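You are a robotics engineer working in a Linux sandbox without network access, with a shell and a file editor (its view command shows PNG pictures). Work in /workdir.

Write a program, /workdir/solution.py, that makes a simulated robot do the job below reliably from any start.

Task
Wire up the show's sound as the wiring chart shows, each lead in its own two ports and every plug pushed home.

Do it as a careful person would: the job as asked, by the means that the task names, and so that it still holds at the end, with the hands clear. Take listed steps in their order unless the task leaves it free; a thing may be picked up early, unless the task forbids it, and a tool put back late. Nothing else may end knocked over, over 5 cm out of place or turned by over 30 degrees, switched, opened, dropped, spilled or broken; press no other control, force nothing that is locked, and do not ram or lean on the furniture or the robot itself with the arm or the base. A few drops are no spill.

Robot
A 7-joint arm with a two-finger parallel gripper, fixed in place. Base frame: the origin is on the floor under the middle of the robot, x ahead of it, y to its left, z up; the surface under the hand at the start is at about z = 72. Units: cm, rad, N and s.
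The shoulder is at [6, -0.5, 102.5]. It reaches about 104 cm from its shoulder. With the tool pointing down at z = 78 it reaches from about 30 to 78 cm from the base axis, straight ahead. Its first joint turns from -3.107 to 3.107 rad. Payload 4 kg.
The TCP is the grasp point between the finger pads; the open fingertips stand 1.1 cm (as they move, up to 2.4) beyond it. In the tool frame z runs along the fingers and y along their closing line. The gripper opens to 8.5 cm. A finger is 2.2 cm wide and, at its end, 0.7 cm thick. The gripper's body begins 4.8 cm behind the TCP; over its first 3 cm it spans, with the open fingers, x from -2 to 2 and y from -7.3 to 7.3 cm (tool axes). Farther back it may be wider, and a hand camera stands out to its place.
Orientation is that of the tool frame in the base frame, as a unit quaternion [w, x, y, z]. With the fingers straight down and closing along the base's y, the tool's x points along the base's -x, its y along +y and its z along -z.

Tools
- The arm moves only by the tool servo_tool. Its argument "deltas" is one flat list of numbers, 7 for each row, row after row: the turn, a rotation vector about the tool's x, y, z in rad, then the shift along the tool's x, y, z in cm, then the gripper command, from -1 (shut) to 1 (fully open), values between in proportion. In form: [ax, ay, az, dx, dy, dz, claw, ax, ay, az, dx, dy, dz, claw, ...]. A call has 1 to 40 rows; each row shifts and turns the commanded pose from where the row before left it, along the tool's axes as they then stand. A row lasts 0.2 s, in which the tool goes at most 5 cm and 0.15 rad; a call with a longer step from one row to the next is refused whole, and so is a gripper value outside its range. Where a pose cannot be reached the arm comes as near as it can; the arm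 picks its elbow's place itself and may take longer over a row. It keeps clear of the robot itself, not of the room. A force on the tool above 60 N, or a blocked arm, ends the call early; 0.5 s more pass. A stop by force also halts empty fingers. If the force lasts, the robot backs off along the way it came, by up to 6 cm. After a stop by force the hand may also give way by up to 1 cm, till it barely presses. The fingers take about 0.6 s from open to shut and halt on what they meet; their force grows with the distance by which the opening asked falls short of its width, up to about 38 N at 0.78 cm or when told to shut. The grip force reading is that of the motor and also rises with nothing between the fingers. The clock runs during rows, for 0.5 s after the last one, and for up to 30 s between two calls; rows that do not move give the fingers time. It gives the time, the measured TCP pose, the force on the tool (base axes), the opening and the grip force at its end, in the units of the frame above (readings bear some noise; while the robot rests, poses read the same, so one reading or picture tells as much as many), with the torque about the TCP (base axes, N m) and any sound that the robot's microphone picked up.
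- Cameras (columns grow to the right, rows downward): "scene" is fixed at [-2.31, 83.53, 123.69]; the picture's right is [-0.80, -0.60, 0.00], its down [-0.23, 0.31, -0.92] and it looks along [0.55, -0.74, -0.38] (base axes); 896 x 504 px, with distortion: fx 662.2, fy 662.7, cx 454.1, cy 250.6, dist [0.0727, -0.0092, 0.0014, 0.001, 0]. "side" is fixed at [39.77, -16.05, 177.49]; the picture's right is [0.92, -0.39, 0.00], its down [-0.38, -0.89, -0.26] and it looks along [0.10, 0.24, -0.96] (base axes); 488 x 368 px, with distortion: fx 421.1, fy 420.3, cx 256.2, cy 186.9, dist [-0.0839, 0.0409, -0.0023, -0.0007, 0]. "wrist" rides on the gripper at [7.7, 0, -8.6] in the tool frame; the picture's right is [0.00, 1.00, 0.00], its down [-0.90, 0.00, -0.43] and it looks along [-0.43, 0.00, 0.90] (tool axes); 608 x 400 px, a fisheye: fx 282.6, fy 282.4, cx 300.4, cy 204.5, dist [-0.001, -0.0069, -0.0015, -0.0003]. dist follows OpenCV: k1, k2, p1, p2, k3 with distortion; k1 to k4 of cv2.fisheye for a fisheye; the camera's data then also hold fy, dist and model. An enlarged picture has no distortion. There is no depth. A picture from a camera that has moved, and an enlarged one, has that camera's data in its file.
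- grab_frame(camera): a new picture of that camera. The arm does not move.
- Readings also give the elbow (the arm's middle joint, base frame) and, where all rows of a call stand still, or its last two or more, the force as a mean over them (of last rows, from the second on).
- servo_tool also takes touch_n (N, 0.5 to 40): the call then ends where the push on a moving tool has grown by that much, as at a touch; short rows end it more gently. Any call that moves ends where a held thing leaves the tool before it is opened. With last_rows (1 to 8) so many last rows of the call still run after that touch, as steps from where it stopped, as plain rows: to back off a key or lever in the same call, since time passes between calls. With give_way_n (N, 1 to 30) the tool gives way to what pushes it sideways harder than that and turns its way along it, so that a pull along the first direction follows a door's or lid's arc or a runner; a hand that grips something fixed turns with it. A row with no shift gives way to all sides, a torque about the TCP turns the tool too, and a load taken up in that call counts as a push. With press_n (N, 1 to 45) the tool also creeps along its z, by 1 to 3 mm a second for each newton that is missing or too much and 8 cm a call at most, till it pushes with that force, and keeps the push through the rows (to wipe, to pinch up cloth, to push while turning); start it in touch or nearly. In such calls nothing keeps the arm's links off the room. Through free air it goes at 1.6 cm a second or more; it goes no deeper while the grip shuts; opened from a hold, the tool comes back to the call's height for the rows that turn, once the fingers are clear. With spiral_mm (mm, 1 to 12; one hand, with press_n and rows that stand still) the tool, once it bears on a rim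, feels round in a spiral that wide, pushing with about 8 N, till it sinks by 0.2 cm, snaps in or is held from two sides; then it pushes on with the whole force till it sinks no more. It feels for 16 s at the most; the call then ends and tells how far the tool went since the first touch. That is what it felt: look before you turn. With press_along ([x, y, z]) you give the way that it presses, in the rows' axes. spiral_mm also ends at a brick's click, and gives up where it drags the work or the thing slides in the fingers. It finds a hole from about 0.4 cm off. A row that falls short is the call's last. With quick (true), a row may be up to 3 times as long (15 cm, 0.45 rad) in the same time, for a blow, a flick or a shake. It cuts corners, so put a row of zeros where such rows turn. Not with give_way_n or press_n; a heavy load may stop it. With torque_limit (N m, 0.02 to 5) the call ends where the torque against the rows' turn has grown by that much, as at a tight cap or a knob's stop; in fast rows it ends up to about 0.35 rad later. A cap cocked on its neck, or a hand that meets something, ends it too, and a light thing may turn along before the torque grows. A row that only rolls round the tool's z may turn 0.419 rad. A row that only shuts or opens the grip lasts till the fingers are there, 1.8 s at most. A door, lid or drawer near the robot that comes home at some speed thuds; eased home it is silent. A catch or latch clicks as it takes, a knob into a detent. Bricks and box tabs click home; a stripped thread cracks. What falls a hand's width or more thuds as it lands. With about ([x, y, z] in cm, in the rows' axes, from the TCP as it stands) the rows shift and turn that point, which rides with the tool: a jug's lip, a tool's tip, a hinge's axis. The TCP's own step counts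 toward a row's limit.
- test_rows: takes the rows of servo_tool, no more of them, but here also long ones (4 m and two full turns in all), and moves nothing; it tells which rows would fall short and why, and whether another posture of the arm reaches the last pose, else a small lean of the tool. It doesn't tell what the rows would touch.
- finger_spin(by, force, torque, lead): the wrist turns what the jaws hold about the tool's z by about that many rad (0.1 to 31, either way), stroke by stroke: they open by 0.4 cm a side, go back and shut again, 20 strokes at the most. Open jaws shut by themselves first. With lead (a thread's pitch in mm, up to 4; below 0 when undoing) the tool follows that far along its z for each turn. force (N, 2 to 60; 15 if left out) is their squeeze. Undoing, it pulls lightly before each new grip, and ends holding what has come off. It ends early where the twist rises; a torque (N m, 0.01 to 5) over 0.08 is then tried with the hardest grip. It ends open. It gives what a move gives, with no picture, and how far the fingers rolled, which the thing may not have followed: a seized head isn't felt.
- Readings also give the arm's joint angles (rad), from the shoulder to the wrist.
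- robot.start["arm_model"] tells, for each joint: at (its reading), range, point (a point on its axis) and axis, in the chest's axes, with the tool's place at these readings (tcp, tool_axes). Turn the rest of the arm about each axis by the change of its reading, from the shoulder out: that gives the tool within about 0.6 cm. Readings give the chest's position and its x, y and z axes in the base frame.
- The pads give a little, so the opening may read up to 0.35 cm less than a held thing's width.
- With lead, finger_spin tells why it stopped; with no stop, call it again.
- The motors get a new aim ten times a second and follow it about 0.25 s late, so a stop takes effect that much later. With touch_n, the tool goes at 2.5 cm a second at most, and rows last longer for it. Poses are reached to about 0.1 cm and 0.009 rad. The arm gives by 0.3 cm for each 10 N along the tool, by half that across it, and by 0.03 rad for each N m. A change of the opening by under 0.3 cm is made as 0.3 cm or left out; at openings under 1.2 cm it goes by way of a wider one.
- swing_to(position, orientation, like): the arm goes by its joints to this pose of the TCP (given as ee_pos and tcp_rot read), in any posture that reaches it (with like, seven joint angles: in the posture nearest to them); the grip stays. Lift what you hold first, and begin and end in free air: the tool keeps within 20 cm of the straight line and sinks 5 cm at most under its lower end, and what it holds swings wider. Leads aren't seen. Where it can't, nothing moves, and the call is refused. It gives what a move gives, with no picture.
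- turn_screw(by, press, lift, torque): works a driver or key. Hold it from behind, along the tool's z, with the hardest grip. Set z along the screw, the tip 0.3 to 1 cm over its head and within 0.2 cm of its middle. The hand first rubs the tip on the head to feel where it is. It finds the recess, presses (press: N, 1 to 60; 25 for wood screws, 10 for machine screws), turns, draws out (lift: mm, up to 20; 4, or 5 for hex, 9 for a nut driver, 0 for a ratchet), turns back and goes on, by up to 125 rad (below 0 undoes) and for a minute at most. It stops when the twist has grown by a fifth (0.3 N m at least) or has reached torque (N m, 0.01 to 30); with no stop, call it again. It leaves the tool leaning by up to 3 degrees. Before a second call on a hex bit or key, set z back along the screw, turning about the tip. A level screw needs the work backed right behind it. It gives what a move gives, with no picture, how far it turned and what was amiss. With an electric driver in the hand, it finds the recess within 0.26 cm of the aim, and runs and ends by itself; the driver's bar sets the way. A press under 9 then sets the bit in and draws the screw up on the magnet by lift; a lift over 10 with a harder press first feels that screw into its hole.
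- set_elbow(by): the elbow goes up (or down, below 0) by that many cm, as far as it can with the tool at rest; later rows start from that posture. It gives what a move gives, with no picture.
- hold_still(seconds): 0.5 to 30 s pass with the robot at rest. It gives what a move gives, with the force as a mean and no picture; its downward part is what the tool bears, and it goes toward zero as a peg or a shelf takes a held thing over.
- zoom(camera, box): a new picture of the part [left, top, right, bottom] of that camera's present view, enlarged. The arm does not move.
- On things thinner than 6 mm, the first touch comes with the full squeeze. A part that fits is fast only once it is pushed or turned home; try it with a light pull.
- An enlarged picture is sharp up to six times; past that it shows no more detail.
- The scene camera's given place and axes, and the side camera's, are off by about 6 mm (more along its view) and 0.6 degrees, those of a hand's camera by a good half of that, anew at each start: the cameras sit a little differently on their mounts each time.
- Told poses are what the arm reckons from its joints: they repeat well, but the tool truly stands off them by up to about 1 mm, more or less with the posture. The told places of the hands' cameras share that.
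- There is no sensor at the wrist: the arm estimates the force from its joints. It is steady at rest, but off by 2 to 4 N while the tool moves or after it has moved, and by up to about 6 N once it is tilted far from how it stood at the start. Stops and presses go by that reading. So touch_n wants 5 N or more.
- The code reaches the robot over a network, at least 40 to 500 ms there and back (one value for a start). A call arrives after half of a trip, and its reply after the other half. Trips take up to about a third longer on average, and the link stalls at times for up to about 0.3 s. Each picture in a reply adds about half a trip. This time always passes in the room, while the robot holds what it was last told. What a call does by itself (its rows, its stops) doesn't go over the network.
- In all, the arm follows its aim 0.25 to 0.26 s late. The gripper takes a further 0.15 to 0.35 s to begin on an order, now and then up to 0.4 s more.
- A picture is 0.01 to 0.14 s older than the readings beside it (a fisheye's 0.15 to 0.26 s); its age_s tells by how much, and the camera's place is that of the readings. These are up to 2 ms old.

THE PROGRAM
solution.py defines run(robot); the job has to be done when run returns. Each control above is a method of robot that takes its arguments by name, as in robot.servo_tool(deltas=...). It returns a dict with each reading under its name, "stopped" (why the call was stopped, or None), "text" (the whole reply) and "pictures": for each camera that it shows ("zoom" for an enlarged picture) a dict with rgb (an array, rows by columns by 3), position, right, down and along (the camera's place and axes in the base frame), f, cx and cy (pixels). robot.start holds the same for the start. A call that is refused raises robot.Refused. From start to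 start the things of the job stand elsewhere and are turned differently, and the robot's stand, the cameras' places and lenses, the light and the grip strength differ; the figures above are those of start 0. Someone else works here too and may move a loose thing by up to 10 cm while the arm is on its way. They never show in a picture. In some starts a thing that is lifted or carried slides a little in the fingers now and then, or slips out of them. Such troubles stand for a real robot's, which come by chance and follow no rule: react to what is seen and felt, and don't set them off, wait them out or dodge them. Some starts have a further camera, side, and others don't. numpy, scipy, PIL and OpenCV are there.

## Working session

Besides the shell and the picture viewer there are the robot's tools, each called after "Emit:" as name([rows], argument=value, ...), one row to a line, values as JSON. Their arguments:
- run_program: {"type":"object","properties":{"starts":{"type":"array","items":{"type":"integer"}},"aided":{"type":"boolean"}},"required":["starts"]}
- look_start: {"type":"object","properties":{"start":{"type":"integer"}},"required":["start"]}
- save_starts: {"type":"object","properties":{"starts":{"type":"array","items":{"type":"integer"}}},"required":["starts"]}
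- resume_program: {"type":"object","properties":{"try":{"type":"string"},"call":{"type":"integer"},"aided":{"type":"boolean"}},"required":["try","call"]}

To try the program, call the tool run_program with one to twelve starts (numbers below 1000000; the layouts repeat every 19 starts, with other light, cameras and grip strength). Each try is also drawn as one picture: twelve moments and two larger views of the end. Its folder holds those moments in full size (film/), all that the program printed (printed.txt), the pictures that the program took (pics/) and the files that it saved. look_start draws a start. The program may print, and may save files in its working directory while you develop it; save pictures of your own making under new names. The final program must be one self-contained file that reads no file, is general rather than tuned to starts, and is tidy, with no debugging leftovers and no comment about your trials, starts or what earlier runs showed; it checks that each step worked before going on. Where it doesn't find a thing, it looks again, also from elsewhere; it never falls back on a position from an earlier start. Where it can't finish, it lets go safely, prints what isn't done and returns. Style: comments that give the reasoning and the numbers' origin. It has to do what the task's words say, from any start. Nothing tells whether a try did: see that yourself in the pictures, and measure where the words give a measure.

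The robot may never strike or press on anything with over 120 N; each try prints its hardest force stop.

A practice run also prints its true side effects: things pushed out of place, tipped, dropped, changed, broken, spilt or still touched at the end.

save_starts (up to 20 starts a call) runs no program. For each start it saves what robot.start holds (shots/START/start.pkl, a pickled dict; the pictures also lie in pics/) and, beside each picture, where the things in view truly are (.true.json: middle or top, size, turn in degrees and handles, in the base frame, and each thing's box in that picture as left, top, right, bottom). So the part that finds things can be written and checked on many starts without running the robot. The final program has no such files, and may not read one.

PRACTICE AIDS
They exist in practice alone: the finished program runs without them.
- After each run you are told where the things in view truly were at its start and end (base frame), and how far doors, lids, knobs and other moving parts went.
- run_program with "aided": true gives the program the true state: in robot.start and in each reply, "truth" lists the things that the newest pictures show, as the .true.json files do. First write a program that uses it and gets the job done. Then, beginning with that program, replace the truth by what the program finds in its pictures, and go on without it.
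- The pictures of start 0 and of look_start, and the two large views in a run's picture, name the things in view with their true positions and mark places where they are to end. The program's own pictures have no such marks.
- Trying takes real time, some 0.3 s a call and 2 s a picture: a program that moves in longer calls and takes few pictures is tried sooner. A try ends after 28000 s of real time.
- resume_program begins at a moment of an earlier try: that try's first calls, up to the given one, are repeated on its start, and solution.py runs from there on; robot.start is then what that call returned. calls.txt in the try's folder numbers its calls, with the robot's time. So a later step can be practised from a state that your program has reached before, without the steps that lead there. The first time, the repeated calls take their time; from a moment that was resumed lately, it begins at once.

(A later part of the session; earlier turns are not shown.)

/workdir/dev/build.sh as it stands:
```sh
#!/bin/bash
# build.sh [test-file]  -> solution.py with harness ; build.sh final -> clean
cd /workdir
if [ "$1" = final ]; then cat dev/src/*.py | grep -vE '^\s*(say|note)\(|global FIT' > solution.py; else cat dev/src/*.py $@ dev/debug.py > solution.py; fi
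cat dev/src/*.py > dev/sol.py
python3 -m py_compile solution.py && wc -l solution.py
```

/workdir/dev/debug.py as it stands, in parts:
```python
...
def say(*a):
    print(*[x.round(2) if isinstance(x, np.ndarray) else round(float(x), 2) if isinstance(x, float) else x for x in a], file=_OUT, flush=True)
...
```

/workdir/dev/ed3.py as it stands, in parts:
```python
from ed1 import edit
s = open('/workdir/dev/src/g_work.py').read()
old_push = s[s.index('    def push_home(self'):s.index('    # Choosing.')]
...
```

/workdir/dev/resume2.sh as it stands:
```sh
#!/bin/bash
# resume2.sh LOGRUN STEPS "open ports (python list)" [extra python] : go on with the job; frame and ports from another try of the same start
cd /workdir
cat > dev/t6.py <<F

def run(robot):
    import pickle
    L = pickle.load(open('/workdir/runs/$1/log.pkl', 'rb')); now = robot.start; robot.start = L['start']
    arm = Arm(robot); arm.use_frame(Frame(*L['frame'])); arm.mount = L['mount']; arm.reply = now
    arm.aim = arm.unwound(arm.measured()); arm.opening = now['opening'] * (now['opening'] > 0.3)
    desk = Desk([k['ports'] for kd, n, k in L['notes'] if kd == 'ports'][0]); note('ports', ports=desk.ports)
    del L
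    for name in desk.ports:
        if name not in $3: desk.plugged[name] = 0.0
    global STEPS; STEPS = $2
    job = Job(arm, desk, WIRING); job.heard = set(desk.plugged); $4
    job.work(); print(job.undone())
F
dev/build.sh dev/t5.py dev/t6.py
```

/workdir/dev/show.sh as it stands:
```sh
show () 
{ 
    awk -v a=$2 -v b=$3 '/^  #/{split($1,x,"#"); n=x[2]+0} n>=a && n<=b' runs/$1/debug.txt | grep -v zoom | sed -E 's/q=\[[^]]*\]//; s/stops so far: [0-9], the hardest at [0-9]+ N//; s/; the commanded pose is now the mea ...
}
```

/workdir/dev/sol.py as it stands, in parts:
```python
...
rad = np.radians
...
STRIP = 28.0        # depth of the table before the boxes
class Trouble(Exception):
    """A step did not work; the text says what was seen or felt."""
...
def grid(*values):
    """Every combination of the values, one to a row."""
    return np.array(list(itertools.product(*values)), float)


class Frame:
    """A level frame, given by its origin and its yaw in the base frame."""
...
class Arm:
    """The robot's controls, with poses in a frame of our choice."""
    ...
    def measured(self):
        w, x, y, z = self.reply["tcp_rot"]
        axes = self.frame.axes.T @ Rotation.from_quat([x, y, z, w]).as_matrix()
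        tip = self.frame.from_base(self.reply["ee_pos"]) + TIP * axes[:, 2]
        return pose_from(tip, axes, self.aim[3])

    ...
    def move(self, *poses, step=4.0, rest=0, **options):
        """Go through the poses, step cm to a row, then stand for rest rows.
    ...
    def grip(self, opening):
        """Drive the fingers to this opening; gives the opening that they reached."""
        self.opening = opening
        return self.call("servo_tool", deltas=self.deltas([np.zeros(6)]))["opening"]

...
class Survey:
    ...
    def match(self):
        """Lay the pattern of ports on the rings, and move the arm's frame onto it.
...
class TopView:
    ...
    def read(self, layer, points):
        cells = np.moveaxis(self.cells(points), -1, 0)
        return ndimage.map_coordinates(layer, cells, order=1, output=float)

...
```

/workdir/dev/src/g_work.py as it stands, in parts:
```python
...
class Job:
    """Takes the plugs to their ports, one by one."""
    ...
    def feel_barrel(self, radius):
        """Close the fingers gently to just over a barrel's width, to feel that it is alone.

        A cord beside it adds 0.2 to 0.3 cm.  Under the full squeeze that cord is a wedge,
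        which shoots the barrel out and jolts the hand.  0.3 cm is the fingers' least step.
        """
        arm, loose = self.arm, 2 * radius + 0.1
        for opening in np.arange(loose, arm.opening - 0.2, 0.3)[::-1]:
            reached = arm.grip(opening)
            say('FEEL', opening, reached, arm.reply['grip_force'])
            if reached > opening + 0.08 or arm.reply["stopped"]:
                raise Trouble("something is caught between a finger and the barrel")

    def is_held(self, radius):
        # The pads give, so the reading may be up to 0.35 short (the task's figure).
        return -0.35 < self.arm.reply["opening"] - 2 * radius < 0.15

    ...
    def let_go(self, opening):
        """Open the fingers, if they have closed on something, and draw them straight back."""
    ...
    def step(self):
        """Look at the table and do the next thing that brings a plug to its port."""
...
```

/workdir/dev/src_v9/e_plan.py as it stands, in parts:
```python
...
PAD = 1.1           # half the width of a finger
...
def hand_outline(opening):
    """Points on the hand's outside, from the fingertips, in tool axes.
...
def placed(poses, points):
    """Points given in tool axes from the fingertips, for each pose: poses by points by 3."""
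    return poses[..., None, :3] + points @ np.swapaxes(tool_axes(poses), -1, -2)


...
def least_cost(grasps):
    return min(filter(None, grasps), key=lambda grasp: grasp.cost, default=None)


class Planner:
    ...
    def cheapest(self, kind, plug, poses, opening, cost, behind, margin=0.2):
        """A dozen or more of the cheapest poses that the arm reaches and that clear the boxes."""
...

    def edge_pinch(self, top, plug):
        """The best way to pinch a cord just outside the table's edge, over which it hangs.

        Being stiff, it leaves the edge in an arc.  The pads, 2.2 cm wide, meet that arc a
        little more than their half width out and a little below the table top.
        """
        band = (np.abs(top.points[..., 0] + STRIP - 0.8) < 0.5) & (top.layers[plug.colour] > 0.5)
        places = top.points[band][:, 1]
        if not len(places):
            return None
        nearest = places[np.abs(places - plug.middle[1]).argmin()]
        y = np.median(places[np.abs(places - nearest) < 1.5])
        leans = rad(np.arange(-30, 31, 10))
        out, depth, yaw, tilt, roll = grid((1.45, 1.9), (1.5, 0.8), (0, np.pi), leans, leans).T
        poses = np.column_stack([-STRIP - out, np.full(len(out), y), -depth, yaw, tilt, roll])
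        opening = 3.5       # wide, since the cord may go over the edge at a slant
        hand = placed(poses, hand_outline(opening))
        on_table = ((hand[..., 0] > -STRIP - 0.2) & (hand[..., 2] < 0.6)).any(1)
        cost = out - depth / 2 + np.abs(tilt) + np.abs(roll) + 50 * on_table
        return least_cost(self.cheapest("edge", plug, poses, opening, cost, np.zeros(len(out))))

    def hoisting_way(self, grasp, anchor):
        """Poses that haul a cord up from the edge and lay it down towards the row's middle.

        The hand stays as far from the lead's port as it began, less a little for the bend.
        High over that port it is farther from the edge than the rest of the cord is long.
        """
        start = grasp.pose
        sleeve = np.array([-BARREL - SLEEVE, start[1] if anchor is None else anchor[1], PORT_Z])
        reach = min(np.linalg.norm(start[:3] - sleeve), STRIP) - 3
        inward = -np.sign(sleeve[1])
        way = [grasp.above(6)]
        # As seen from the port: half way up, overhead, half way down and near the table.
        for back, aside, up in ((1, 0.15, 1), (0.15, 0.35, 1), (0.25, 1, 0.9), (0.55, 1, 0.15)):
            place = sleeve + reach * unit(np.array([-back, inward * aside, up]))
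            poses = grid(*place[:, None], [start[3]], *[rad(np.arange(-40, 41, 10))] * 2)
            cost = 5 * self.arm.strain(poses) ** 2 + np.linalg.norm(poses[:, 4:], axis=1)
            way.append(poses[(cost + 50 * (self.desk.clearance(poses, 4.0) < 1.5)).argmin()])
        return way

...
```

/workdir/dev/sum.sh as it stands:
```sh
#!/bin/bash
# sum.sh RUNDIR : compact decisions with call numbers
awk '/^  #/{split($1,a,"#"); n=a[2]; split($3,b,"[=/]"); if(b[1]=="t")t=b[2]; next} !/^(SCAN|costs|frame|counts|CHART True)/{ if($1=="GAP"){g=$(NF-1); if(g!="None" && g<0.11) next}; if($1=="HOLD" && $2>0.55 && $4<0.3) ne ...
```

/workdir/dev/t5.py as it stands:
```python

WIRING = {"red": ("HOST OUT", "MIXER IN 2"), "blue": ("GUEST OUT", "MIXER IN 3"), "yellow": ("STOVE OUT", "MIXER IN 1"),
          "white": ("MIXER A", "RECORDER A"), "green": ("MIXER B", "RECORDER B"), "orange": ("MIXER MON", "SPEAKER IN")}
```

View /workdir/dev/chk/a.png

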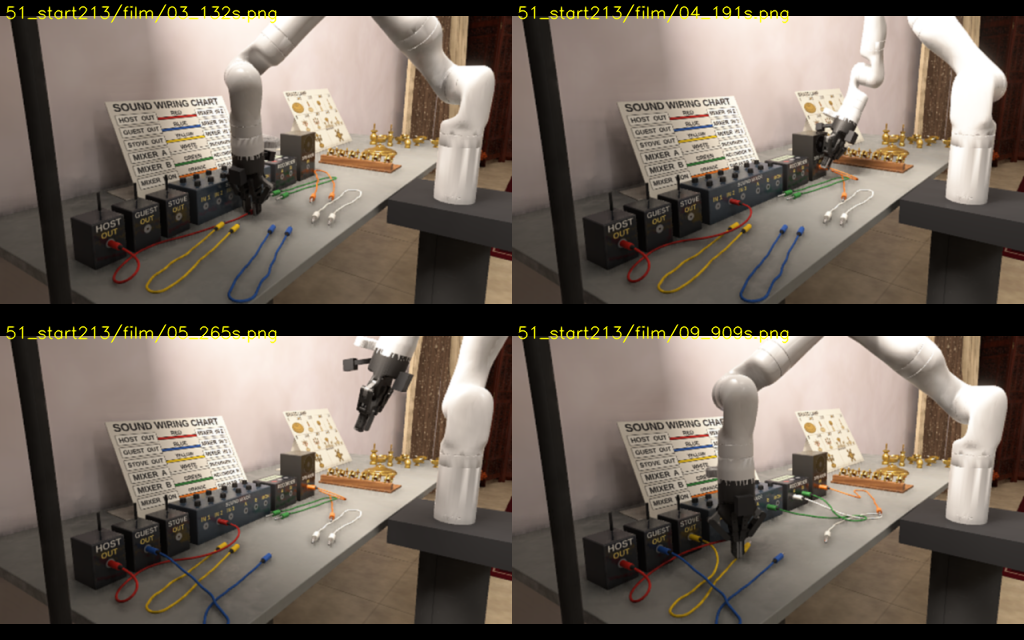

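```bash
cd /workdir; python3 - <<'E'
p='dev/src/e_plan.py';s=open(p).read()
a=s.index('    def edge_pinch');b=s.index('    def hoisting_way')
new='''    def edge_pinch(self, top, plug):
        """The best way to pinch a cord at the table's edge, over which it hangs, or None.

        Being stiff, it leaves the edge in an arc.  The pads, 2.2 cm wide, meet that arc a
        little more than their half width out and a little below the table top.  Where the
        robot's stand is in the way, they pinch it off the table, just inside the edge.
        """
        band = (np.abs(top.points[..., 0] + STRIP - 0.8) < 0.5) & (top.layers[plug.colour] > 0.5)
        places = top.points[band][:, 1]
        if not len(places):
            return None
        nearest = places[np.abs(places - plug.middle[1]).argmin()]
        y = np.median(places[np.abs(places - nearest) < 1.5])
        leans = rad(np.arange(-30, 31, 10))
        opening = 3.5       # wide, since the cord may go over the edge at a slant
        outside = grid((-STRIP - 1.45, -STRIP - 1.9), [y], (-1.5, -0.8), (0, np.pi), leans, leans)
        hand = placed(outside, hand_outline(opening))
        outside = outside[~((hand[..., 0] > -STRIP - 0.2) & (hand[..., 2] < 0.6)).any(1)]
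        inside = grid([1.3 - STRIP], [y], [0], rad(np.arange(0, 360, 15)), leans, [0])
        inside[:, 2] = PAD * np.abs(np.sin(inside[:, 4])) - 0.1     # the lower corners touch
        # The inside comes second, until the outside has been tried in vain.
        cost = np.r_[-STRIP - outside[:, 0] + outside[:, 2] / 2,
                     2 + 8 * np.sin(inside[:, 3]) ** 2]
        poses = np.r_[outside, inside]
        cost += np.abs(poses[:, 4:]).sum(1)
        return least_cost(self.cheapest("edge", plug, poses, opening, cost, np.zeros(len(cost))))

'''
open(p,'w').write(s[:a]+new+s[b:])
E
dev/resume2.sh 042_start213 6 '["MIXER MON"]' 'job.tries["orange"] = 3'
```

```text
2058 solution.py
```

Emit:
resume_program(try="041_start213", call=678)

```text
start 213: the program ran to its end; ended at 1321 s after 95 calls; force stops 0; side effects: none; picture: runs/052_start213/film.png
truly, at the start (base frame, cm): red lead middle [53.0, -37.8, 72.4]; red plug middle [38.8, -34.0, 72.6], turned -51.0 degrees; red plug middle [37.9, -37.7, 72.6], turned 72.0 degrees; blue lead middle [60.3, -21.2, 72.3]; blue plug middle [45.5, -24.4, 72.6], turned 101.0 degrees; blue plug middle [46.8, -28.0, 72.6], turned 63.0 degrees; yellow lead middle [66.2, -32.8, 72.3]; yellow plug middle [51.2, -34.9, 72.6], turned -74.0 degrees; yellow plug middle [52.2, -38.5, 72.6], turned 62.0 degrees; white lead middle [19.3, -24.0, 72.3]; white plug middle [34.2, -20.0, 72.7], turned 99.0 degrees; white plug middle [35.3, -23.6, 72.7], turned -69.0 degrees; green lead middle [10.7, -38.4, 72.4]; green plug middle [26.6, -38.5, 72.7], turned 91.0 degrees; green plug middle [26.0, -41.9, 72.7], turned 84.0 degrees; orange lead middle [7.1, -35.9, 72.7]
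truly, at the end (base frame, cm): red lead middle [65.5, -38.2, 74.2]; red plug middle [75.5, -42.3, 76.0], turned 180.0 degrees; red plug middle [46.9, -42.3, 76.0], turned 0.0 degrees; blue lead middle [55.1, -30.4, 73.8]; blue plug middle [67.5, -42.3, 76.0], turned 179.0 degrees; blue plug middle [42.5, -42.3, 76.0], turned 144.0 degrees; yellow lead middle [54.8, -27.5, 73.9]; yellow plug middle [51.3, -42.3, 76.0], turned 179.0 degrees; yellow plug middle [59.5, -42.3, 76.0], turned 31.0 degrees; white lead middle [27.5, -29.5, 73.6]; white plug middle [19.2, -43.1, 76.0], turned -177.0 degrees; white plug middle [36.5, -43.1, 76.0], turned -14.0 degrees; green lead middle [22.9, -29.4, 73.6]; green plug middle [14.4, -43.1, 76.0], turned -1.0 degrees; green plug middle [32.1, -43.1, 76.0], turned -167.0 degrees; orange lead middle [18.5, -36.3, 74.7]
[]
```

```bash
cd /workdir; dev/sum.sh runs/052_start213 200
```

```text
#10 t1181 ENDS orange [array([-30 , -35.9])]
#10 t1181 HAUL orange [-26.7 -36.6 0.4] [-0 -30 0] [-18 -34 18 0 0] [-7 -29 23 0 0] [-7 -21 17 0 0] [-13 -18 7 0 0]
#40 t1252 GRASP orange MIXER MON [-25 -38.8] [-24.5 -38.5 0.4] [-146.1 20 0] 2.4 cost 0.5
#46 t1263 FEEL 2.1 2.1 0.1
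#47 t1265 FEEL 1.8 1.8 0.4
#48 t1266 FEEL 1.5 1.5 0.1
```

```bash
cd /workdir; rm -rf dev/src_v10; cp -r dev/src dev/src_v10; dev/build.sh dev/t5.py
```

```text
2045 solution.py
```

Emit:
run_program(starts=[229,230,231,232,233,234,235,236,237,240], aided=false)

```text
start 229: the program ran to its end; ended at 1150 s after 698 calls; force stops 0; side effects: none; picture: runs/053_start229/film.png
truly, at the start (base frame, cm): red lead middle [45.2, 68.8, 72.5]; red plug middle [37.6, 55.4, 72.6], turned -108.0 degrees; red plug middle [39.4, 55.7, 72.6], turned -140.0 degrees; blue lead middle [28.6, 58.6, 72.2]; blue plug middle [34.4, 44.7, 72.6], turned -150.0 degrees; blue plug middle [37.7, 46.6, 72.6], turned -150.0 degrees; yellow lead middle [42.7, 60.3, 72.3]; yellow plug middle [47.4, 45.9, 72.6], turned 30.0 degrees; yellow plug middle [50.7, 47.4, 72.6], turned 179.0 degrees; white lead middle [34.5, 18.8, 72.3]; white plug middle [29.9, 34.0, 72.7], turned 173.0 degrees; white plug middle [33.6, 34.6, 72.7], turned 16.0 degrees; green lead middle [45.7, 12.6, 72.4]; green plug middle [48.5, 28.4, 72.7], turned 172.0 degrees; green plug middle [51.9, 26.8, 72.7], turned 166.0 degrees; orange lead middle [44.0, 19.0, 72.3]
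truly, at the end (base frame, cm): red lead middle [41.3, 61.3, 73.8]; red plug middle [52.3, 75.5, 76.0], turned -90.0 degrees; red plug middle [52.3, 46.9, 76.0], turned -93.0 degrees; blue lead middle [40.4, 55.1, 73.7]; blue plug middle [52.3, 67.5, 76.0], turned -90.0 degrees; blue plug middle [52.3, 42.5, 76.0], turned -73.0 degrees; yellow lead middle [38.0, 55.1, 73.9]; yellow plug middle [52.3, 59.5, 76.0], turned -92.0 degrees; yellow plug middle [52.3, 51.3, 76.0], turned 95.0 degrees; white lead middle [39.0, 27.8, 73.8]; white plug middle [53.1, 19.2, 76.0], turned -86.0 degrees; white plug middle [53.1, 36.5, 76.0], turned -89.0 degrees; green lead middle [43.7, 18.2, 73.8]; green plug middle [53.1, 14.4, 76.0], turned 89.0 degrees; green plug middle [53.1, 32.1, 76.0], turned -85.0 degrees; orange lead middle [44.0, 13.7, 74.1]
All six leads are plugged in as the chart shows.

start 230: the program ran to its end; ended at 849 s after 585 calls; force stops 0; side effects: none; picture: runs/053_start230/film.png
truly, at the start (base frame, cm): red lead middle [63.2, -41.0, 72.3]; red plug middle [48.5, -37.2, 72.6], turned 45.0 degrees; red plug middle [48.0, -41.0, 72.6], turned 64.0 degrees; blue lead middle [58.8, -28.2, 72.3]; blue plug middle [43.7, -29.7, 72.6], turned 100.0 degrees; blue plug middle [44.5, -33.4, 72.6], turned 101.0 degrees; yellow lead middle [65.9, -50.4, 72.3]; yellow plug middle [51.8, -46.4, 72.6], turned -105.0 degrees; yellow plug middle [50.6, -50.0, 72.6], turned 59.0 degrees; white lead middle [12.5, -25.9, 71.4]; white plug middle [28.1, -29.0, 72.7], turned -111.0 degrees; white plug middle [26.7, -32.6, 72.7], turned -111.0 degrees; green lead middle [24.3, -50.5, 72.3]; green plug middle [38.5, -47.4, 72.7],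 turned 110.0 degrees; green plug middle [40.2, -50.8, 72.7], turned -60.0 degrees; orange lead middle [10.2, -46.0, 72.3]
truly, at the end (base frame, cm): red lead middle [61.3, -41.1, 74.1]; red plug middle [75.5, -52.3, 76.0], turned 179.0 degrees; red plug middle [46.9, -52.3, 76.0], turned 179.0 degrees; blue lead middle [54.3, -40.4, 74.2]; blue plug middle [67.5, -52.3, 76.0], turned 179.0 degrees; blue plug middle [42.5, -52.3, 76.0], turned 3.0 degrees; yellow lead middle [53.6, -38.5, 73.4]; yellow plug middle [59.5, -52.3, 76.0], turned 167.0 degrees; yellow plug middle [51.3, -52.3, 76.0], turned 178.0 degrees; white lead middle [27.4, -39.2, 73.6]; white plug middle [19.2, -53.1, 76.0], turned -180.0 degrees; white plug middle [36.5, -53.1, 76.0], turned -179.0 degrees; green lead middle [23.1, -39.8, 73.6]; green plug middle [14.4, -53.1, 76.0], turned -2.0 degrees; green plug middle [32.1, -53.1, 76.0], turned -56.0 degrees; orange lead middle [16.0, -40.0, 74.1]
All six leads are plugged in as the chart shows.

start 231: the program ran to its end; ended at 1020 s after 649 calls; force stops 0; side effects: none; picture: runs/053_start231/film.png
truly, at the start (base frame, cm): red lead middle [65.5, -29.2, 72.4]; red plug middle [50.5, -26.7, 72.6], turned 96.0 degrees; red plug middle [51.2, -31.9, 72.6], turned -80.0 degrees; blue lead middle [60.5, -27.1, 72.4]; blue plug middle [46.9, -20.3, 72.6], turned -116.0 degrees; blue plug middle [46.1, -23.8, 72.6], turned -110.0 degrees; yellow lead middle [67.8, -40.9, 72.3]; yellow plug middle [53.6, -37.8, 72.6], turned -104.0 degrees; yellow plug middle [52.4, -41.4, 72.6], turned 61.0 degrees; white lead middle [7.0, -19.9, 72.4]; white plug middle [23.3, -19.6, 72.7], turned -164.0 degrees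; white plug middle [22.2, -23.0, 72.7], turned 113.0 degrees; green lead middle [18.3, -38.1, 72.3]; green plug middle [34.2, -37.9, 72.7], turned 67.0 degrees; green plug middle [33.8, -41.7, 72.7], turned -90.0 degrees; orange lead middle [17.3, -20.8, 72.3]
truly, at the end (base frame, cm): red lead middle [61.1, -31.3, 74.5]; red plug middle [46.9, -42.3, 76.0], turned -173.0 degrees; red plug middle [75.5, -42.3, 76.0], turned -1.0 degrees; blue lead middle [55.0, -30.3, 74.1]; blue plug middle [67.5, -42.3, 76.0], turned 21.0 degrees; blue plug middle [42.5, -42.3, 76.0], turned 1.0 degrees; yellow lead middle [58.1, -29.5, 73.6]; yellow plug middle [59.5, -42.3, 76.0], turned 4.0 degrees; yellow plug middle [51.3, -42.3, 76.0], turned 165.0 degrees; white lead middle [24.9, -30.4, 74.1]; white plug middle [19.2, -43.1, 76.0], turned -180.0 degrees; white plug middle [36.5, -43.1, 76.0], turned -4.0 degrees; green lead middle [24.7, -30.4, 74.8]; green plug middle [14.4, -43.1, 76.0], turned -178.0 degrees; green plug middle [32.1, -43.1, 76.0], turned -173.0 degrees; orange lead middle [17.7, -30.4, 73.9]
All six leads are plugged in as the chart shows.

start 232: the program ran to its end; ended at 1073 s after 609 calls; force stops 0; side effects: none; picture: runs/053_start232/film.png
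truly, at the start (base frame, cm): red lead middle [53.0, -37.8, 72.4]; red plug middle [38.8, -34.0, 72.6], turned -51.0 degrees; red plug middle [37.9, -37.7, 72.6], turned 72.0 degrees; blue lead middle [60.3, -21.2, 72.3]; blue plug middle [45.5, -24.4, 72.6], turned 101.0 degrees; blue plug middle [46.8, -28.0, 72.6], turned 63.0 degrees; yellow lead middle [66.2, -32.8, 72.3]; yellow plug middle [51.2, -34.9, 72.6], turned -74.0 degrees; yellow plug middle [52.2, -38.5, 72.6], turned 62.0 degrees; white lead middle [19.3, -24.0, 72.3]; white plug middle [34.2, -20.0, 72.7], turned 99.0 degrees; white plug middle [35.3, -23.6, 72.7], turned -69.0 degrees; green lead middle [10.7, -38.4, 72.4]; green plug middle [26.6, -38.5, 72.7], turned 91.0 degrees; green plug middle [26.0, -41.9, 72.7], turned 84.0 degrees; orange lead middle [7.1, -35.9, 72.7]
truly, at the end (base frame, cm): red lead middle [65.4, -38.1, 74.3]; red plug middle [75.5, -42.3, 76.0], turned 180.0 degrees; red plug middle [46.9, -42.3, 76.0], turned 1.0 degrees; blue lead middle [55.1, -30.4, 73.8]; blue plug middle [67.5, -42.3, 76.0], turned 179.0 degrees; blue plug middle [42.5, -42.3, 76.0], turned 37.0 degrees; yellow lead middle [54.9, -27.5, 73.9]; yellow plug middle [51.3, -42.3, 76.0], turned -180.0 degrees; yellow plug middle [59.5, -42.3, 76.0], turned 3.0 degrees; white lead middle [27.5, -29.0, 74.0]; white plug middle [19.2, -43.1, 76.0], turned -178.0 degrees; white plug middle [36.5, -43.1, 76.0], turned -161.0 degrees; green lead middle [18.3, -33.5, 73.5]; green plug middle [14.4, -43.1, 76.0], turned 0.0 degrees; green plug middle [32.1, -43.1, 76.0], turned 178.0 degrees; orange lead middle [14.0, -34.5, 74.1]
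All six leads are plugged in as the chart shows.

start 233: the program ran to its end; ended at 709 s after 507 calls; force stops 0; side effects: none; picture: runs/053_start233/film.png
truly, at the start (base frame, cm): red lead middle [20.7, 48.4, 72.3]; red plug middle [32.6, 38.2, 72.6], turned 56.0 degrees; red plug middle [33.4, 41.5, 72.6], turned 66.0 degrees; blue lead middle [28.1, 38.2, 72.3]; blue plug middle [37.3, 30.4, 72.6], turned -174.0 degrees; blue plug middle [41.0, 31.3, 72.6], turned 177.0 degrees; yellow lead middle [35.0, 46.6, 72.3]; yellow plug middle [45.3, 35.9, 72.6], turned 71.0 degrees; yellow plug middle [47.8, 38.3, 72.6], turned -136.0 degrees; white lead middle [47.2, 7.4, 72.3]; white plug middle [36.3, 19.0, 72.7], turned -158.0 degrees; white plug middle [39.3, 21.2, 72.7], turned 43.0 degrees; green lead middle [65.1, 20.3, 72.3]; green plug middle [52.0, 28.5, 72.7], turned -127.0 degrees; green plug middle [53.8, 31.8, 72.7], turned 64.0 degrees; orange lead middle [61.8, 11.4, 72.3]
truly, at the end (base frame, cm): red lead middle [26.9, 42.9, 74.1]; red plug middle [46.2, 41.9, 76.0], turned 135.0 degrees; red plug middle [26.0, 62.1, 76.0], turned -51.0 degrees; blue lead middle [32.0, 39.4, 73.9]; blue plug middle [31.7, 56.4, 76.0], turned -60.0 degrees; blue plug middle [49.4, 38.8, 76.0], turned -47.0 degrees; yellow lead middle [32.6, 38.0, 73.7]; yellow plug middle [37.3, 50.8, 76.0], turned 139.0 degrees; yellow plug middle [43.1, 45.0, 76.0], turned -47.0 degrees; white lead middle [51.1, 18.3, 73.6]; white plug middle [66.4, 22.8, 76.0], turned 129.0 degrees; white plug middle [54.2, 35.1, 76.0], turned 131.0 degrees; green lead middle [53.4, 16.2, 74.0]; green plug middle [69.8, 19.4, 76.0], turned 133.0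 degrees; green plug middle [57.3, 32.0, 76.0], turned -40.0 degrees; orange lead middle [59.5, 11.2, 74.2]
All six leads are plugged in as the chart shows.

start 234: the program ran to its end; ended at 822 s after 557 calls; force stops 0; side effects: none; picture: runs/053_start234/film.png
truly, at the start (base frame, cm): red lead middle [58.6, -34.6, 72.3]; red plug middle [43.6, -35.4, 72.6], turned -81.0 degrees; red plug middle [44.1, -39.2, 72.6], turned -81.0 degrees; blue lead middle [73.5, -24.2, 72.3]; blue plug middle [59.1, -19.4, 72.6], turned 69.0 degrees; blue plug middle [58.4, -23.1, 72.6], turned 31.0 degrees; yellow lead middle [70.7, -34.0, 72.3]; yellow plug middle [55.6, -35.3, 72.6], turned -70.0 degrees; yellow plug middle [56.4, -39.0, 72.6], turned 65.0 degrees; white lead middle [11.8, -30.7, 72.5]; white plug middle [24.6, -21.3, 72.7], turned -67.0 degrees; white plug middle [27.1, -25.5, 72.7], turned -62.0 degrees; green lead middle [13.5, -38.6, 72.3]; green plug middle [29.3, -36.8, 72.7], turned 63.0 degrees; green plug middle [29.3, -40.5, 72.7], turned -78.0 degrees; orange lead middle [23.0, -29.4, 72.3]
truly, at the end (base frame, cm): red lead middle [66.2, -32.0, 74.4]; red plug middle [80.5, -42.3, 76.0], turned 180.0 degrees; red plug middle [51.9, -42.3, 76.0], turned 179.0 degrees; blue lead middle [60.3, -30.3, 73.8]; blue plug middle [72.5, -42.3, 76.0], turned 180.0 degrees; blue plug middle [47.5, -42.3, 76.0], turned -180.0 degrees; yellow lead middle [60.0, -28.0, 73.8]; yellow plug middle [64.5, -42.3, 76.0], turned 150.0 degrees; yellow plug middle [56.3, -42.3, 76.0], turned 3.0 degrees; white lead middle [31.7, -28.1, 73.6]; white plug middle [41.5, -43.1, 76.0], turned -173.0 degrees; white plug middle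 [24.2, -43.1, 76.0], turned -178.0 degrees; green lead middle [28.3, -29.4, 73.7]; green plug middle [19.4, -43.1, 76.0], turned -177.0 degrees; green plug middle [37.1, -43.1, 76.0], turned -5.0 degrees; orange lead middle [20.7, -30.1, 74.2]
All six leads are plugged in as the chart shows.

start 235: the program ran to its end; ended at 1202 s after 758 calls; force stops 0; side effects: none; picture: runs/053_start235/film.png
truly, at the start (base frame, cm): red lead middle [64.3, -28.2, 72.3]; red plug middle [49.1, -28.2, 72.6], turned -38.0 degrees; red plug middle [49.6, -32.0, 72.6], turned 75.0 degrees; blue lead middle [77.1, -16.4, 71.8]; blue plug middle [62.8, -21.2, 72.6], turned 117.0 degrees; blue plug middle [64.5, -24.6, 72.6], turned 117.0 degrees; yellow lead middle [71.9, -34.4, 72.3]; yellow plug middle [56.8, -36.1, 72.6], turned -68.0 degrees; yellow plug middle [57.7, -39.8, 72.6], turned 69.0 degrees; white lead middle [21.7, -21.5, 72.5]; white plug middle [37.4, -18.2, 72.7], turned -82.0 degrees; white plug middle [37.4, -21.7, 72.7], turned -85.0 degrees; green lead middle [15.1, -41.1, 72.3]; green plug middle [29.9, -37.8, 72.7], turned 102.0 degrees; green plug middle [31.2, -41.4, 72.7], turned -66.0 degrees; orange lead middle [24.9, -25.0, 72.4]
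truly, at the end (base frame, cm): red lead middle [66.3, -31.3, 73.9]; red plug middle [80.5, -42.3, 76.0], turned 180.0 degrees; red plug middle [51.9, -42.3, 76.0], turned 179.0 degrees; blue lead middle [60.3, -30.4, 73.6]; blue plug middle [72.5, -42.3, 76.0], turned -180.0 degrees; blue plug middle [47.5, -42.3, 76.0], turned 73.0 degrees; yellow lead middle [52.1, -34.4, 74.6]; yellow plug middle [64.5, -42.3, 76.0], turned 2.0 degrees; yellow plug middle [56.3, -42.3, 76.0], turned 172.0 degrees; white lead middle [32.6, -28.0, 73.8]; white plug middle [41.5, -43.1, 76.0], turned 180.0 degrees; white plug middle [24.2, -43.1, 76.0], turned -3.0 degrees; green lead middle [28.2, -29.2, 73.6]; green plug middle [19.4, -43.1, 76.0], turned -179.0 degrees; green plug middle [37.1, -43.1, 76.0], turned -178.0 degrees; orange lead middle [20.5, -30.2, 73.6]
All six leads are plugged in as the chart shows.

start 236: the program ran to its end; ended at 1063 s after 752 calls; force stops 0; side effects: none; picture: runs/053_start236/film.png
truly, at the start (base frame, cm): red lead middle [44.0, 62.0, 72.4]; red plug middle [38.7, 47.4, 72.6], turned -162.0 degrees; red plug middle [43.8, 47.1, 72.6], turned -87.0 degrees; blue lead middle [28.0, 60.9, 72.2]; blue plug middle [31.1, 46.0, 72.6], turned -161.0 degrees; blue plug middle [34.7, 47.3, 72.6], turned -161.0 degrees; yellow lead middle [42.5, 49.4, 72.3]; yellow plug middle [48.2, 35.3, 72.6], turned 33.0 degrees; yellow plug middle [51.4, 37.2, 72.6], turned 50.0 degrees; white lead middle [28.5, 12.7, 72.3]; white plug middle [30.4, 28.4, 72.7], turned 102.0 degrees; white plug middle [33.7, 27.7, 72.7], turned -8.0 degrees; green lead middle [45.5, -1.2, 72.3]; green plug middle [46.4, 14.7, 72.7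], turned 145.0 degrees; green plug middle [50.1, 14.1, 72.7], turned 1.0 degrees; orange lead middle [36.7, 10.8, 72.3]
truly, at the end (base frame, cm): red lead middle [40.8, 50.3, 74.4]; red plug middle [52.3, 65.5, 76.0], turned -92.0 degrees; red plug middle [52.3, 36.9, 76.0], turned 139.0 degrees; blue lead middle [40.3, 45.3, 74.0]; blue plug middle [52.3, 57.5, 76.0], turned -91.0 degrees; blue plug middle [52.3, 32.5, 76.0], turned 5.0 degrees; yellow lead middle [38.2, 44.3, 73.6]; yellow plug middle [52.3, 49.5, 76.0], turned 104.0 degrees; yellow plug middle [52.3, 41.3, 76.0], turned 100.0 degrees; white lead middle [39.1, 17.6, 73.8]; white plug middle [53.1, 9.2, 76.0], turned -89.0 degrees; white plug middle [53.1, 26.5, 76.0], turned 90.0 degrees; green lead middle [39.1, 13.5, 73.8]; green plug middle [53.1, 4.4, 76.0], turned 82.0 degrees; green plug middle [53.1, 22.1, 76.0], turned 89.0 degrees; orange lead middle [40.3, 5.7, 73.8]
All six leads are plugged in as the chart shows.

start 237: the program ran to its end; ended at 879 s after 552 calls; force stops 0; side effects: none; picture: runs/053_start237/film.png
truly, at the start (base frame, cm): red lead middle [53.9, 41.6, 72.3]; red plug middle [48.5, 27.4, 72.6], turned 114.0 degrees; red plug middle [52.2, 26.5, 72.6], turned 145.0 degrees; blue lead middle [45.8, 46.2, 72.3]; blue plug middle [39.8, 32.4, 72.6], turned 155.0 degrees; blue plug middle [43.4, 31.3, 72.6], turned 117.0 degrees; yellow lead middle [60.8, 41.2, 72.3]; yellow plug middle [56.8, 27.4, 72.6], turned -20.0 degrees; yellow plug middle [60.2, 25.9, 72.6], turned 145.0 degrees; white lead middle [38.1, 0.8, 72.3]; white plug middle [38.5, 16.7, 72.7], turned 1.0 degrees; white plug middle [42.2, 16.2, 72.7],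 turned -2.0 degrees; green lead middle [59.4, 0.2, 72.5]; green plug middle [57.8, 16.2, 72.7], turned -176.0 degrees; green plug middle [62.4, 15.7, 72.7], turned 177.0 degrees; orange lead middle [56.7, -3.0, 72.4]
truly, at the end (base frame, cm): red lead middle [51.2, 41.1, 74.5]; red plug middle [62.3, 55.5, 76.0], turned -90.0 degrees; red plug middle [62.3, 26.9, 76.0], turned -90.0 degrees; blue lead middle [50.0, 35.6, 74.0]; blue plug middle [62.3, 47.5, 76.0], turned -174.0 degrees; blue plug middle [62.3, 22.5, 76.0], turned 91.0 degrees; yellow lead middle [48.0, 35.8, 73.9]; yellow plug middle [62.3, 39.5, 76.0], turned 91.0 degrees; yellow plug middle [62.3, 31.3, 76.0], turned -91.0 degrees; white lead middle [49.0, 7.8, 73.8]; white plug middle [63.1, -0.8, 76.0], turned -70.0 degrees; white plug middle [63.1, 16.5, 76.0], turned -79.0 degrees; green lead middle [53.7, -1.8, 73.8]; green plug middle [63.1, -5.6, 76.0], turned 90.0 degrees; green plug middle [63.1, 12.1, 76.0], turned -60.0 degrees; orange lead middle [57.4, -9.1, 73.8]
All six leads are plugged in as the chart shows.

start 240: the program ran to its end; ended at 913 s after 507 calls; force stops 0; side effects: none; picture: runs/053_start240/film.png
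truly, at the start (base frame, cm): red lead middle [71.3, -29.0, 72.3]; red plug middle [57.2, -34.6, 72.6], turned 81.0 degrees; red plug middle [59.0, -37.9, 72.6], turned 100.0 degrees; blue lead middle [56.3, -20.2, 70.6]; blue plug middle [41.6, -23.3, 72.6], turned 113.0 degrees; blue plug middle [43.3, -26.9, 72.6], turned 115.0 degrees; yellow lead middle [63.0, -45.7, 72.3]; yellow plug middle [49.3, -41.4, 72.6], turned -111.0 degrees; yellow plug middle [47.7, -44.9, 72.6], turned 54.0 degrees; white lead middle [12.2, -22.8, 72.3]; white plug middle [28.1, -23.6, 72.7], turned -94.0 degrees; white plug middle [27.5, -27.3, 72.7], turned -96.0 degrees; green lead middle [19.4, -43.2, 72.3]; green plug middle [35.3, -43.1, 72.7], turned 67.0 degrees; green plug middle [34.8, -46.8, 72.7], turned -90.0 degrees; orange lead middle [18.9, -31.6, 72.3]
truly, at the end (base frame, cm): red lead middle [61.3, -36.1, 74.1]; red plug middle [75.5, -47.3, 76.0], turned 180.0 degrees; red plug middle [46.9, -47.3, 76.0], turned 0.0 degrees; blue lead middle [55.3, -35.4, 74.1]; blue plug middle [67.5, -47.3, 76.0], turned -180.0 degrees; blue plug middle [42.5, -47.3, 76.0], turned 180.0 degrees; yellow lead middle [57.3, -33.4, 73.4]; yellow plug middle [59.5, -47.3, 76.0], turned 1.0 degrees; yellow plug middle [51.3, -47.3, 76.0], turned 147.0 degrees; white lead middle [26.8, -33.8, 73.7]; white plug middle [19.2, -48.1, 76.0], turned -179.0 degrees; white plug middle [36.5, -48.1, 76.0], turned -68.0 degrees; green lead middle [24.9, -35.5, 73.7]; green plug middle [14.4, -48.1, 76.0], turned -2.0 degrees; green plug middle [32.1, -48.1, 76.0], turned -6.0 degrees; orange lead middle [15.8, -35.2, 73.9]
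All six leads are plugged in as the chart shows.
```

```bash
cd /workdir; cat runs/053_*/debug.txt | grep ^FEEL | awk '{k=sprintf("%.1f",$2); d=$3-$2; n[k]++; if(d>mx[k])mx[k]=d; if(d>0.04)big[k]=big[k] " " sprintf("%.2f/%s",d,$4)} END{for(k in n)print k,n[k],mx[k],big[k]}' | sort; for r in runs/053_*; do echo "$r shifts $(grep -c ^SHIFT $r/debug.txt) hauls $(grep -c ^HAUL $r/debug.txt) again $(grep -c ^AGAIN $r/debug.txt) putback $(grep -c ^PUTBACK $r/debug.txt)"; dev/sum.sh $r 110 | grep TROUBLE; done
```

```text
1.3 73 0.19  0.06/0.1 0.06/0.4 0.06/1.1 0.05/0.0 0.06/1.3 0.19/5.1 0.05/0.1 0.06/0.2
1.5 61 0.05  0.05/0.1 0.05/0.4
1.6 62 0.05  0.05/0.0 0.05/0.0 0.05/0.5
1.8 62 0.16  0.15/0.1 0.16/0.1
1.9 65 0.18  0.13/0.1 0.05/0.0 0.18/0.0 0.06/0.1 0.05/0.1 0.06/0.1 0.15/0.1 0.05/0.3
2.1 59 0.06  0.06/0.0
runs/053_start229 shifts 6 hauls 0 again 0 putback 0
#162 t253 TROUBLE something is caught between a finger and the barrel
runs/053_start230 shifts 5 hauls 0 again 1 putback 0
runs/053_start231 shifts 4 hauls 0 again 0 putback 0
#167 t239 TROUBLE something is caught between a finger and the barrel
#341 t540 TROUBLE something is caught between a finger and the barrel
runs/053_start232 shifts 4 hauls 0 again 0 putback 0
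#313 t547 TROUBLE something is caught between a finger and the barrel
#361 t636 TROUBLE seen from close by, the plug can't be taken
runs/053_start233 shifts 2 hauls 0 again 0 putback 0
runs/053_start234 shifts 3 hauls 0 again 0 putback 0
#349 t527 TROUBLE a finger came down on something
runs/053_start235 shifts 9 hauls 0 again 0 putback 1
#455 t712 TROUBLE seen from close by, the plug can't be taken
#644 t1045 TROUBLE no way was found to carry the plug
runs/053_start236 shifts 8 hauls 0 again 0 putback 0
#408 t561 TROUBLE something is caught between a finger and the barrel
#520 t735 TROUBLE a finger came down on something
#588 t850 TROUBLE a finger came down on something
#648 t938 TROUBLE something is caught between a finger and the barrel
runs/053_start237 shifts 3 hauls 0 again 0 putback 0
#350 t568 TROUBLE seen from close by, the plug can't be taken
runs/053_start240 shifts 2 hauls 0 again 0 putback 0
```

```bash
cd /workdir; . dev/show.sh; show 053_start229 160 161 150; show 053_start231 165 166 150; show 053_start231 339 340 150; show 053_start232 311 312 150; show 053_start236 404 407 150; show 053_start236 646 647 150; echo; awk '/^  #/{split($1,x,"#"); n=x[2]+0} n>=626 && n<=645' runs/053_start235/debug.txt | grep -v "zoom\|FEEL" | sed -E 's/  +/ /g' | cut -c1-230
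```

```text
 #160 servo t=250/320 [-14.42 -0.73 0.31] [-71. 17. -0.] F[-1. -1. 0.] o=2.03 
FEEL 1.9 2.03 0.1
 #161 servo t=251/321 [-14.42 -0.73 0.31] [-71. 17. -0.] F[-1. -1. 0.] o=2.65 
 #165 servo t=236/329 [-5.63 -6.74 0.39] [84. 17. -3.] F[-0. -1. 3.] o=1.95 
FEEL 1.8 1.95 0.1
 #166 servo t=237/329 [-5.63 -6.74 0.39] [84. 17. -3.] F[-0. -0. 3.] o=2.79 
 #339 servo t=536/644 [-7.64 11.9 0.39] [-95. 17. -0.] F[ 2. -0. 1.] o=2.08 
FEEL 1.9 2.08 0.0
 #340 servo t=538/645 [-7.63 11.92 0.36] [-95. 17. -0.] F[ 2. -0. 1.] o=2.56 
 #311 servo t=543/683 [ -8.56 -16.96 0.68] [ 85. 13. -12.] F[ 0. -2. 3.] o=1.96 
FEEL 1.8 1.96 0.1
 #312 servo t=545/684 [ -8.56 -16.96 0.68] [ 85. 13. -12.] F[ 0. -2. 3.] o=2.34 
 #404 servo t=556/785 [-13.09 24.27 0.51] [-79. 13. 6.] F[ 0. -1. -1.] o=1.92 
FEEL 1.9 1.92 0.0
 #405 servo t=557/791 [-13.09 24.27 0.52] [-79. 13. 6.] F[ 0. -1. -0.] o=1.65 
FEEL 1.6 1.65 0.5
 #406 servo t=558/796 [-13.09 24.27 0.51] [-79. 13. 6.] F[ 0. -1. -1.] o=1.49 
FEEL 1.3 1.49 5.1
 #407 servo t=559/802 [-13.09 24.27 0.52] [-79. 13. 6.] F[ 0. -1. -0.] o=2.57 
 #646 servo t=936/1291 [-12.76 5.32 0.36] [-88. 17. -0.] F[ 2. -1. 2.] o=2.05 
FEEL 1.9 2.05 0.1
 #647 servo t=936/1292 [-12.76 5.32 0.36] [-88. 17. -0.] F[ 2. -1. 2.] o=2.65 

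 #626 servo t=1030/1368 [-17.6 6.59 7.39] [-68. 17. 0.] F[-0. 0. -1.] o=2.28 q=[-3. -1.4 -1.6 1.3 -1.1 1.7 -1.6] 
 #627 servo t=1034/1370 [-17.61 6.64 1.99] [-68. 17. 0.] F[-1. -1. 1.] o=2.28 q=[-3. -1.5 -1.6 1.3 -1.2 1.6 -1.6] {'touch_n': 12} 
 #628 servo t=1035/1374 [-17.57 6.65 0.37] [-68. 17. 0.] F[-0. 1. 1.] o=2.28 q=[-3. -1.5 -1.6 1.3 -1.2 1.6 -1.6] {'touch_n': 12} 
 #629 servo t=1037/1376 [-17.57 6.66 0.38] [-68. 17. 0.] F[-0. 1. 1.] o=1.88 q=[-3. -1.5 -1.6 1.3 -1.2 1.6 -1.6] 
 #630 servo t=1038/1377 [-17.57 6.66 0.38] [-68. 17. 0.] F[-0. 1. 1.] o=1.55 q=[-3. -1.5 -1.6 1.3 -1.2 1.6 -1.6] 
 #631 servo t=1039/1379 [-17.57 6.66 0.38] [-68. 17. 0.] F[-0. 1. 1.] o=1.27 q=[-3. -1.5 -1.6 1.3 -1.2 1.6 -1.6] 
 #632 servo t=1041/1380 [-17.57 6.66 0.38] [-68. 17. 0.] F[-0. 1. 1.] o=1.20 q=[-3. -1.5 -1.6 1.3 -1.2 1.6 -1.6] 
BACKOUT [-0.66 1.67]
 #633 test: would fall short: row 14 (row 14: joint 1 at its end (1 is at the shoulder); short by 2.7 cm and 0.0 rad; another posture of the arm reaches the last pose)
 #634 test: would fall short: row 15 (row 15: joint 1 at its end (1 is at the shoulder); short by 2.7 cm and 0.0 rad; another posture of the arm reaches the last pose)
 #635 test: would fall short: row 13, 14 (row 13: joint 1 at its end (1 is at the shoulder); short by 1.3 cm and 0.0 rad; another posture of the arm reaches the last pose)
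 #636 test: would fall short: row 14, 15 (row 14: joint 1 at its end (1 is at the shoulder); short by 1.3 cm and 0.0 rad; another posture of the arm reaches the last pose)
 #637 test: would fall short: row 15 (row 15: joint 1 at its end (1 is at the shoulder); short by 2.5 cm and 0.0 rad; another posture of the arm reaches the last pose)
 #638 test: would fall short: row 16 (row 16: joint 1 at its end (1 is at the shoulder); short by 2.5 cm and 0.0 rad; another posture of the arm reaches the last pose)
 #639 test: would fall short: row 12, 13, 14, 15 (row 12: joint 1 at its end (1 is at the shoulder); short by 0.5 cm and 0.035 rad; another posture of the arm reaches the last pose)
 #640 test: would fall short: row 14, 15, 16, 17 (row 14: joint 1 at its end (1 is at the shoulder); short by 0.4 cm and 0.035 rad; another posture of the arm reaches the last pose)
 #641 test: would fall short: row 15, 16 (row 15: joint 1 at its end (1 is at the shoulder); short by 2.8 cm and 0.0 rad; another posture of the arm reaches the last pose)
 #642 test: would fall short: row 18, 19 (row 18: joint 1 at its end (1 is at the shoulder); short by 2.8 cm and 0.0 rad; another posture of the arm reaches the last pose)
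PUTBACK
 #643 servo t=1043/1385 [-17.57 6.66 0.38] [-68. 17. 0.] F[-0. 1. 1.] o=2.65 q=[-3. -1.5 -1.6 1.3 -1.2 1.6 -1.6] 
 #644 servo t=1045/1388 [-18.42 8.56 7.13] [-68. 17. 0.] F[-1. 0. -2.] o=2.65 q=[-3. -1.4 -1.6 1.2 -1.1 1.7 -1.7] 
TROUBLE no way was found to carry the plug
```

```bash
cd /workdir; awk '/^  #/{split($1,x,"#"); n=x[2]+0} n>=606 && n<=626 || n>=645 && n<=652' runs/053_start235/debug.txt | grep -v "zoom\|FEEL" | sed -E 's/  +/ /g; s/F\[[^]]*\]//' | cut -c1-150; python3 - <<'E'
import re,glob
for f in sorted(glob.glob('/workdir/runs/053_*/debug.txt')+glob.glob('/workdir/runs/033_*/debug.txt')):
    bad=[]
    for l in open(f):
        m=re.match(r'\s+#(\d+) servo t=\S+ \[([^\]]*)\].*q=\[([^\]]*)\]',l)
        if m:
            z=float(m.group(2).split()[2]);q=[float(x) for x in m.group(3).split()]
            if z<2 and (q[1]<-0.2 or abs(q[2])>1.1): bad.append((int(m.group(1)),q[:3]))
    if bad: print(f[14:26],len(bad),bad[0],bad[-1])
E
```

```text
 #606 servo t=1000/1345 [-26.76 30.42 26.03] [-0. 20. 15.]  o=1.96 q=[-0. 0.8 0.2 0.9 0.2 1.2 -1.6] 
 #609 servo t=1002/1347 [-26.67 11.21 25.54] [ 0. 20. 0.]  o=1.96 q=[-0. 0.5 0.2 1.4 0.3 1.2 -1.5] 
 #612 servo t=1006/1350 [-26.67 -11.77 25.55] [ 0. 20. 0.]  o=1.96 q=[-0. -0. 0.2 2.1 0.4 1. -1.6] 
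 #615 servo t=1010/1353 [-23.03 -41.79 26.43] [90. 10. -0.]  o=1.96 q=[ 0.2 -1.1 0.7 2.2 0.6 1.7 0.4] 
 #616 servo t=1011/1354 [-23.14 -41.94 26.43] [90. 10. 0.]  o=1.96 q=[ 0.2 -1.1 0.7 2.2 0.6 1.7 0.4] 
 #617 swing t=1018/1359 [-23.21 -41.86 26.42] [90. 10. 0.]  o=1.96 q=[-1.9 -0.2 0.1 2.1 -0.2 1.2 2. ] 
 #619 servo t=1020/1360 [-23.17 -41.89 26.45] [90. 10. -0.]  o=1.96 q=[-1.9 -0.2 0.1 2.1 -0.2 1.2 2. ] 
SCAN r(-17.4 6.1 -68 1.00) w(-24.9 -8.6 100 0.93)
 #622 servo t=1026/1365 [-22.05 9.93 15.61] [-38. 10. 0.]  o=1.96 q=[-2.9 -1.2 -1.5 1.3 -1.1 1.6 -1.1] 
 #623 servo t=1028/1366 [-21.86 9.96 15.5 ] [-38. 10. 0.]  o=1.96 q=[-2.9 -1.2 -1.5 1.3 -1.1 1.6 -1.1] 
GRASP red MIXER IN 2 [-17.46 6.12] [-17.64 6.59 0.35] [-68.33 17. 0. ] 2.2 cost 0.16
 #626 servo t=1030/1368 [-17.6 6.59 7.39] [-68. 17. 0.]  o=2.28 q=[-3. -1.4 -1.6 1.3 -1.1 1.7 -1.6] 
 #646 servo t=1049/1390 [-24.39 24.24 26.91] [ 0. 10. 15.]  o=2.65 q=[-2.9 -1. -1.6 1.1 -1.2 1.5 -0.7] 
 #648 servo t=1052/1392 [-30.73 2.52 41.92] [74. 58. 0.]  o=2.65 q=[-1.4 -0.5 -0.6 2.2 -1.3 0.7 1.3] 
 #649 swing t=1059/1397 [-30.79 2.5 41.98] [74. 58. 0.]  o=2.65 q=[-0.4 -0.4 -0.1 2.3 -0.4 0.2 0.4] 
 #650 swing t=1064/1400 [-24.38 24.22 26.86] [-0. 10. 15.]  o=2.65 q=[-0. 0.7 0.5 1.1 -0.2 1.1 -1.2] 
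 #652 servo t=1066/1401 [-24.38 24.22 26.89] [-0. 10. 15.]  o=2.65 q=[-0. 0.7 0.5 1.1 -0.2 1.1 -1.2] 
033_start137 1 (526, [1.9, -0.8, 2.7]) (526, [1.9, -0.8, 2.7])
053_start234 5 (396, [1.0, -1.1, 2.0]) (400, [1.0, -1.1, 2.0])
053_start235 7 (627, [-3.0, -1.5, -1.6]) (643, [-3.0, -1.5, -1.6])
```

```bash
cd /workdir; python3 - <<'E'
p='dev/src/g_work.py';s=open(p).read()
a=s.index('        arm, loose = self.arm, 2 * radius + 0.1');b=s.index('    def is_held')
new='''        arm, loose = self.arm, 2 * radius + 0.1
        for opening in np.arange(loose, arm.opening - 0.2, 0.3)[::-1]:
            arm.grip(opening)
        arm.move(arm.aim, rest=2)       # a step's call may end before the fingers are at rest
        say('FEEL', loose, arm.reply['opening'], arm.reply['grip_force'])
        if arm.reply["opening"] > loose + 0.09:
            raise Trouble("something is caught between a finger and the barrel")

'''
s=s[:a]+new+s[b:]
s=s.replace('''        A cord beside it adds 0.2 to 0.3 cm.  Under the full squeeze that cord is a wedge,
        which shoots the barrel out and jolts the hand.  0.3 cm is the fingers' least step.
''','''        A cord beside it adds 0.2 to 0.3 cm, and the reading is good to 0.06.  Under the full
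        squeeze that cord is a wedge, which shoots the barrel out and jolts the hand.  The
        fingers go by their least steps, 0.3 cm.
''')
open(p,'w').write(s)
E
cat > dev/t7.py <<'E'

def run(robot):
    arm = Arm.__new__(Arm); arm.robot = robot; arm.reply = robot.start; arm.frame = Frame(); arm.aim = np.zeros(6); arm.aim = arm.measured(); arm.opening = 2.2
    job = Job.__new__(Job); job.arm = arm
    try: job.feel_barrel(0.6); print("free", arm.reply["opening"], arm.reply["grip_force"]); print(arm.grip(0.0))
    except Trouble as t: print(t, arm.reply["opening"], arm.reply["grip_force"]); job.let_go(2.6)
E
dev/build.sh dev/t5.py dev/t7.py
```

```text
2053 solution.py
```

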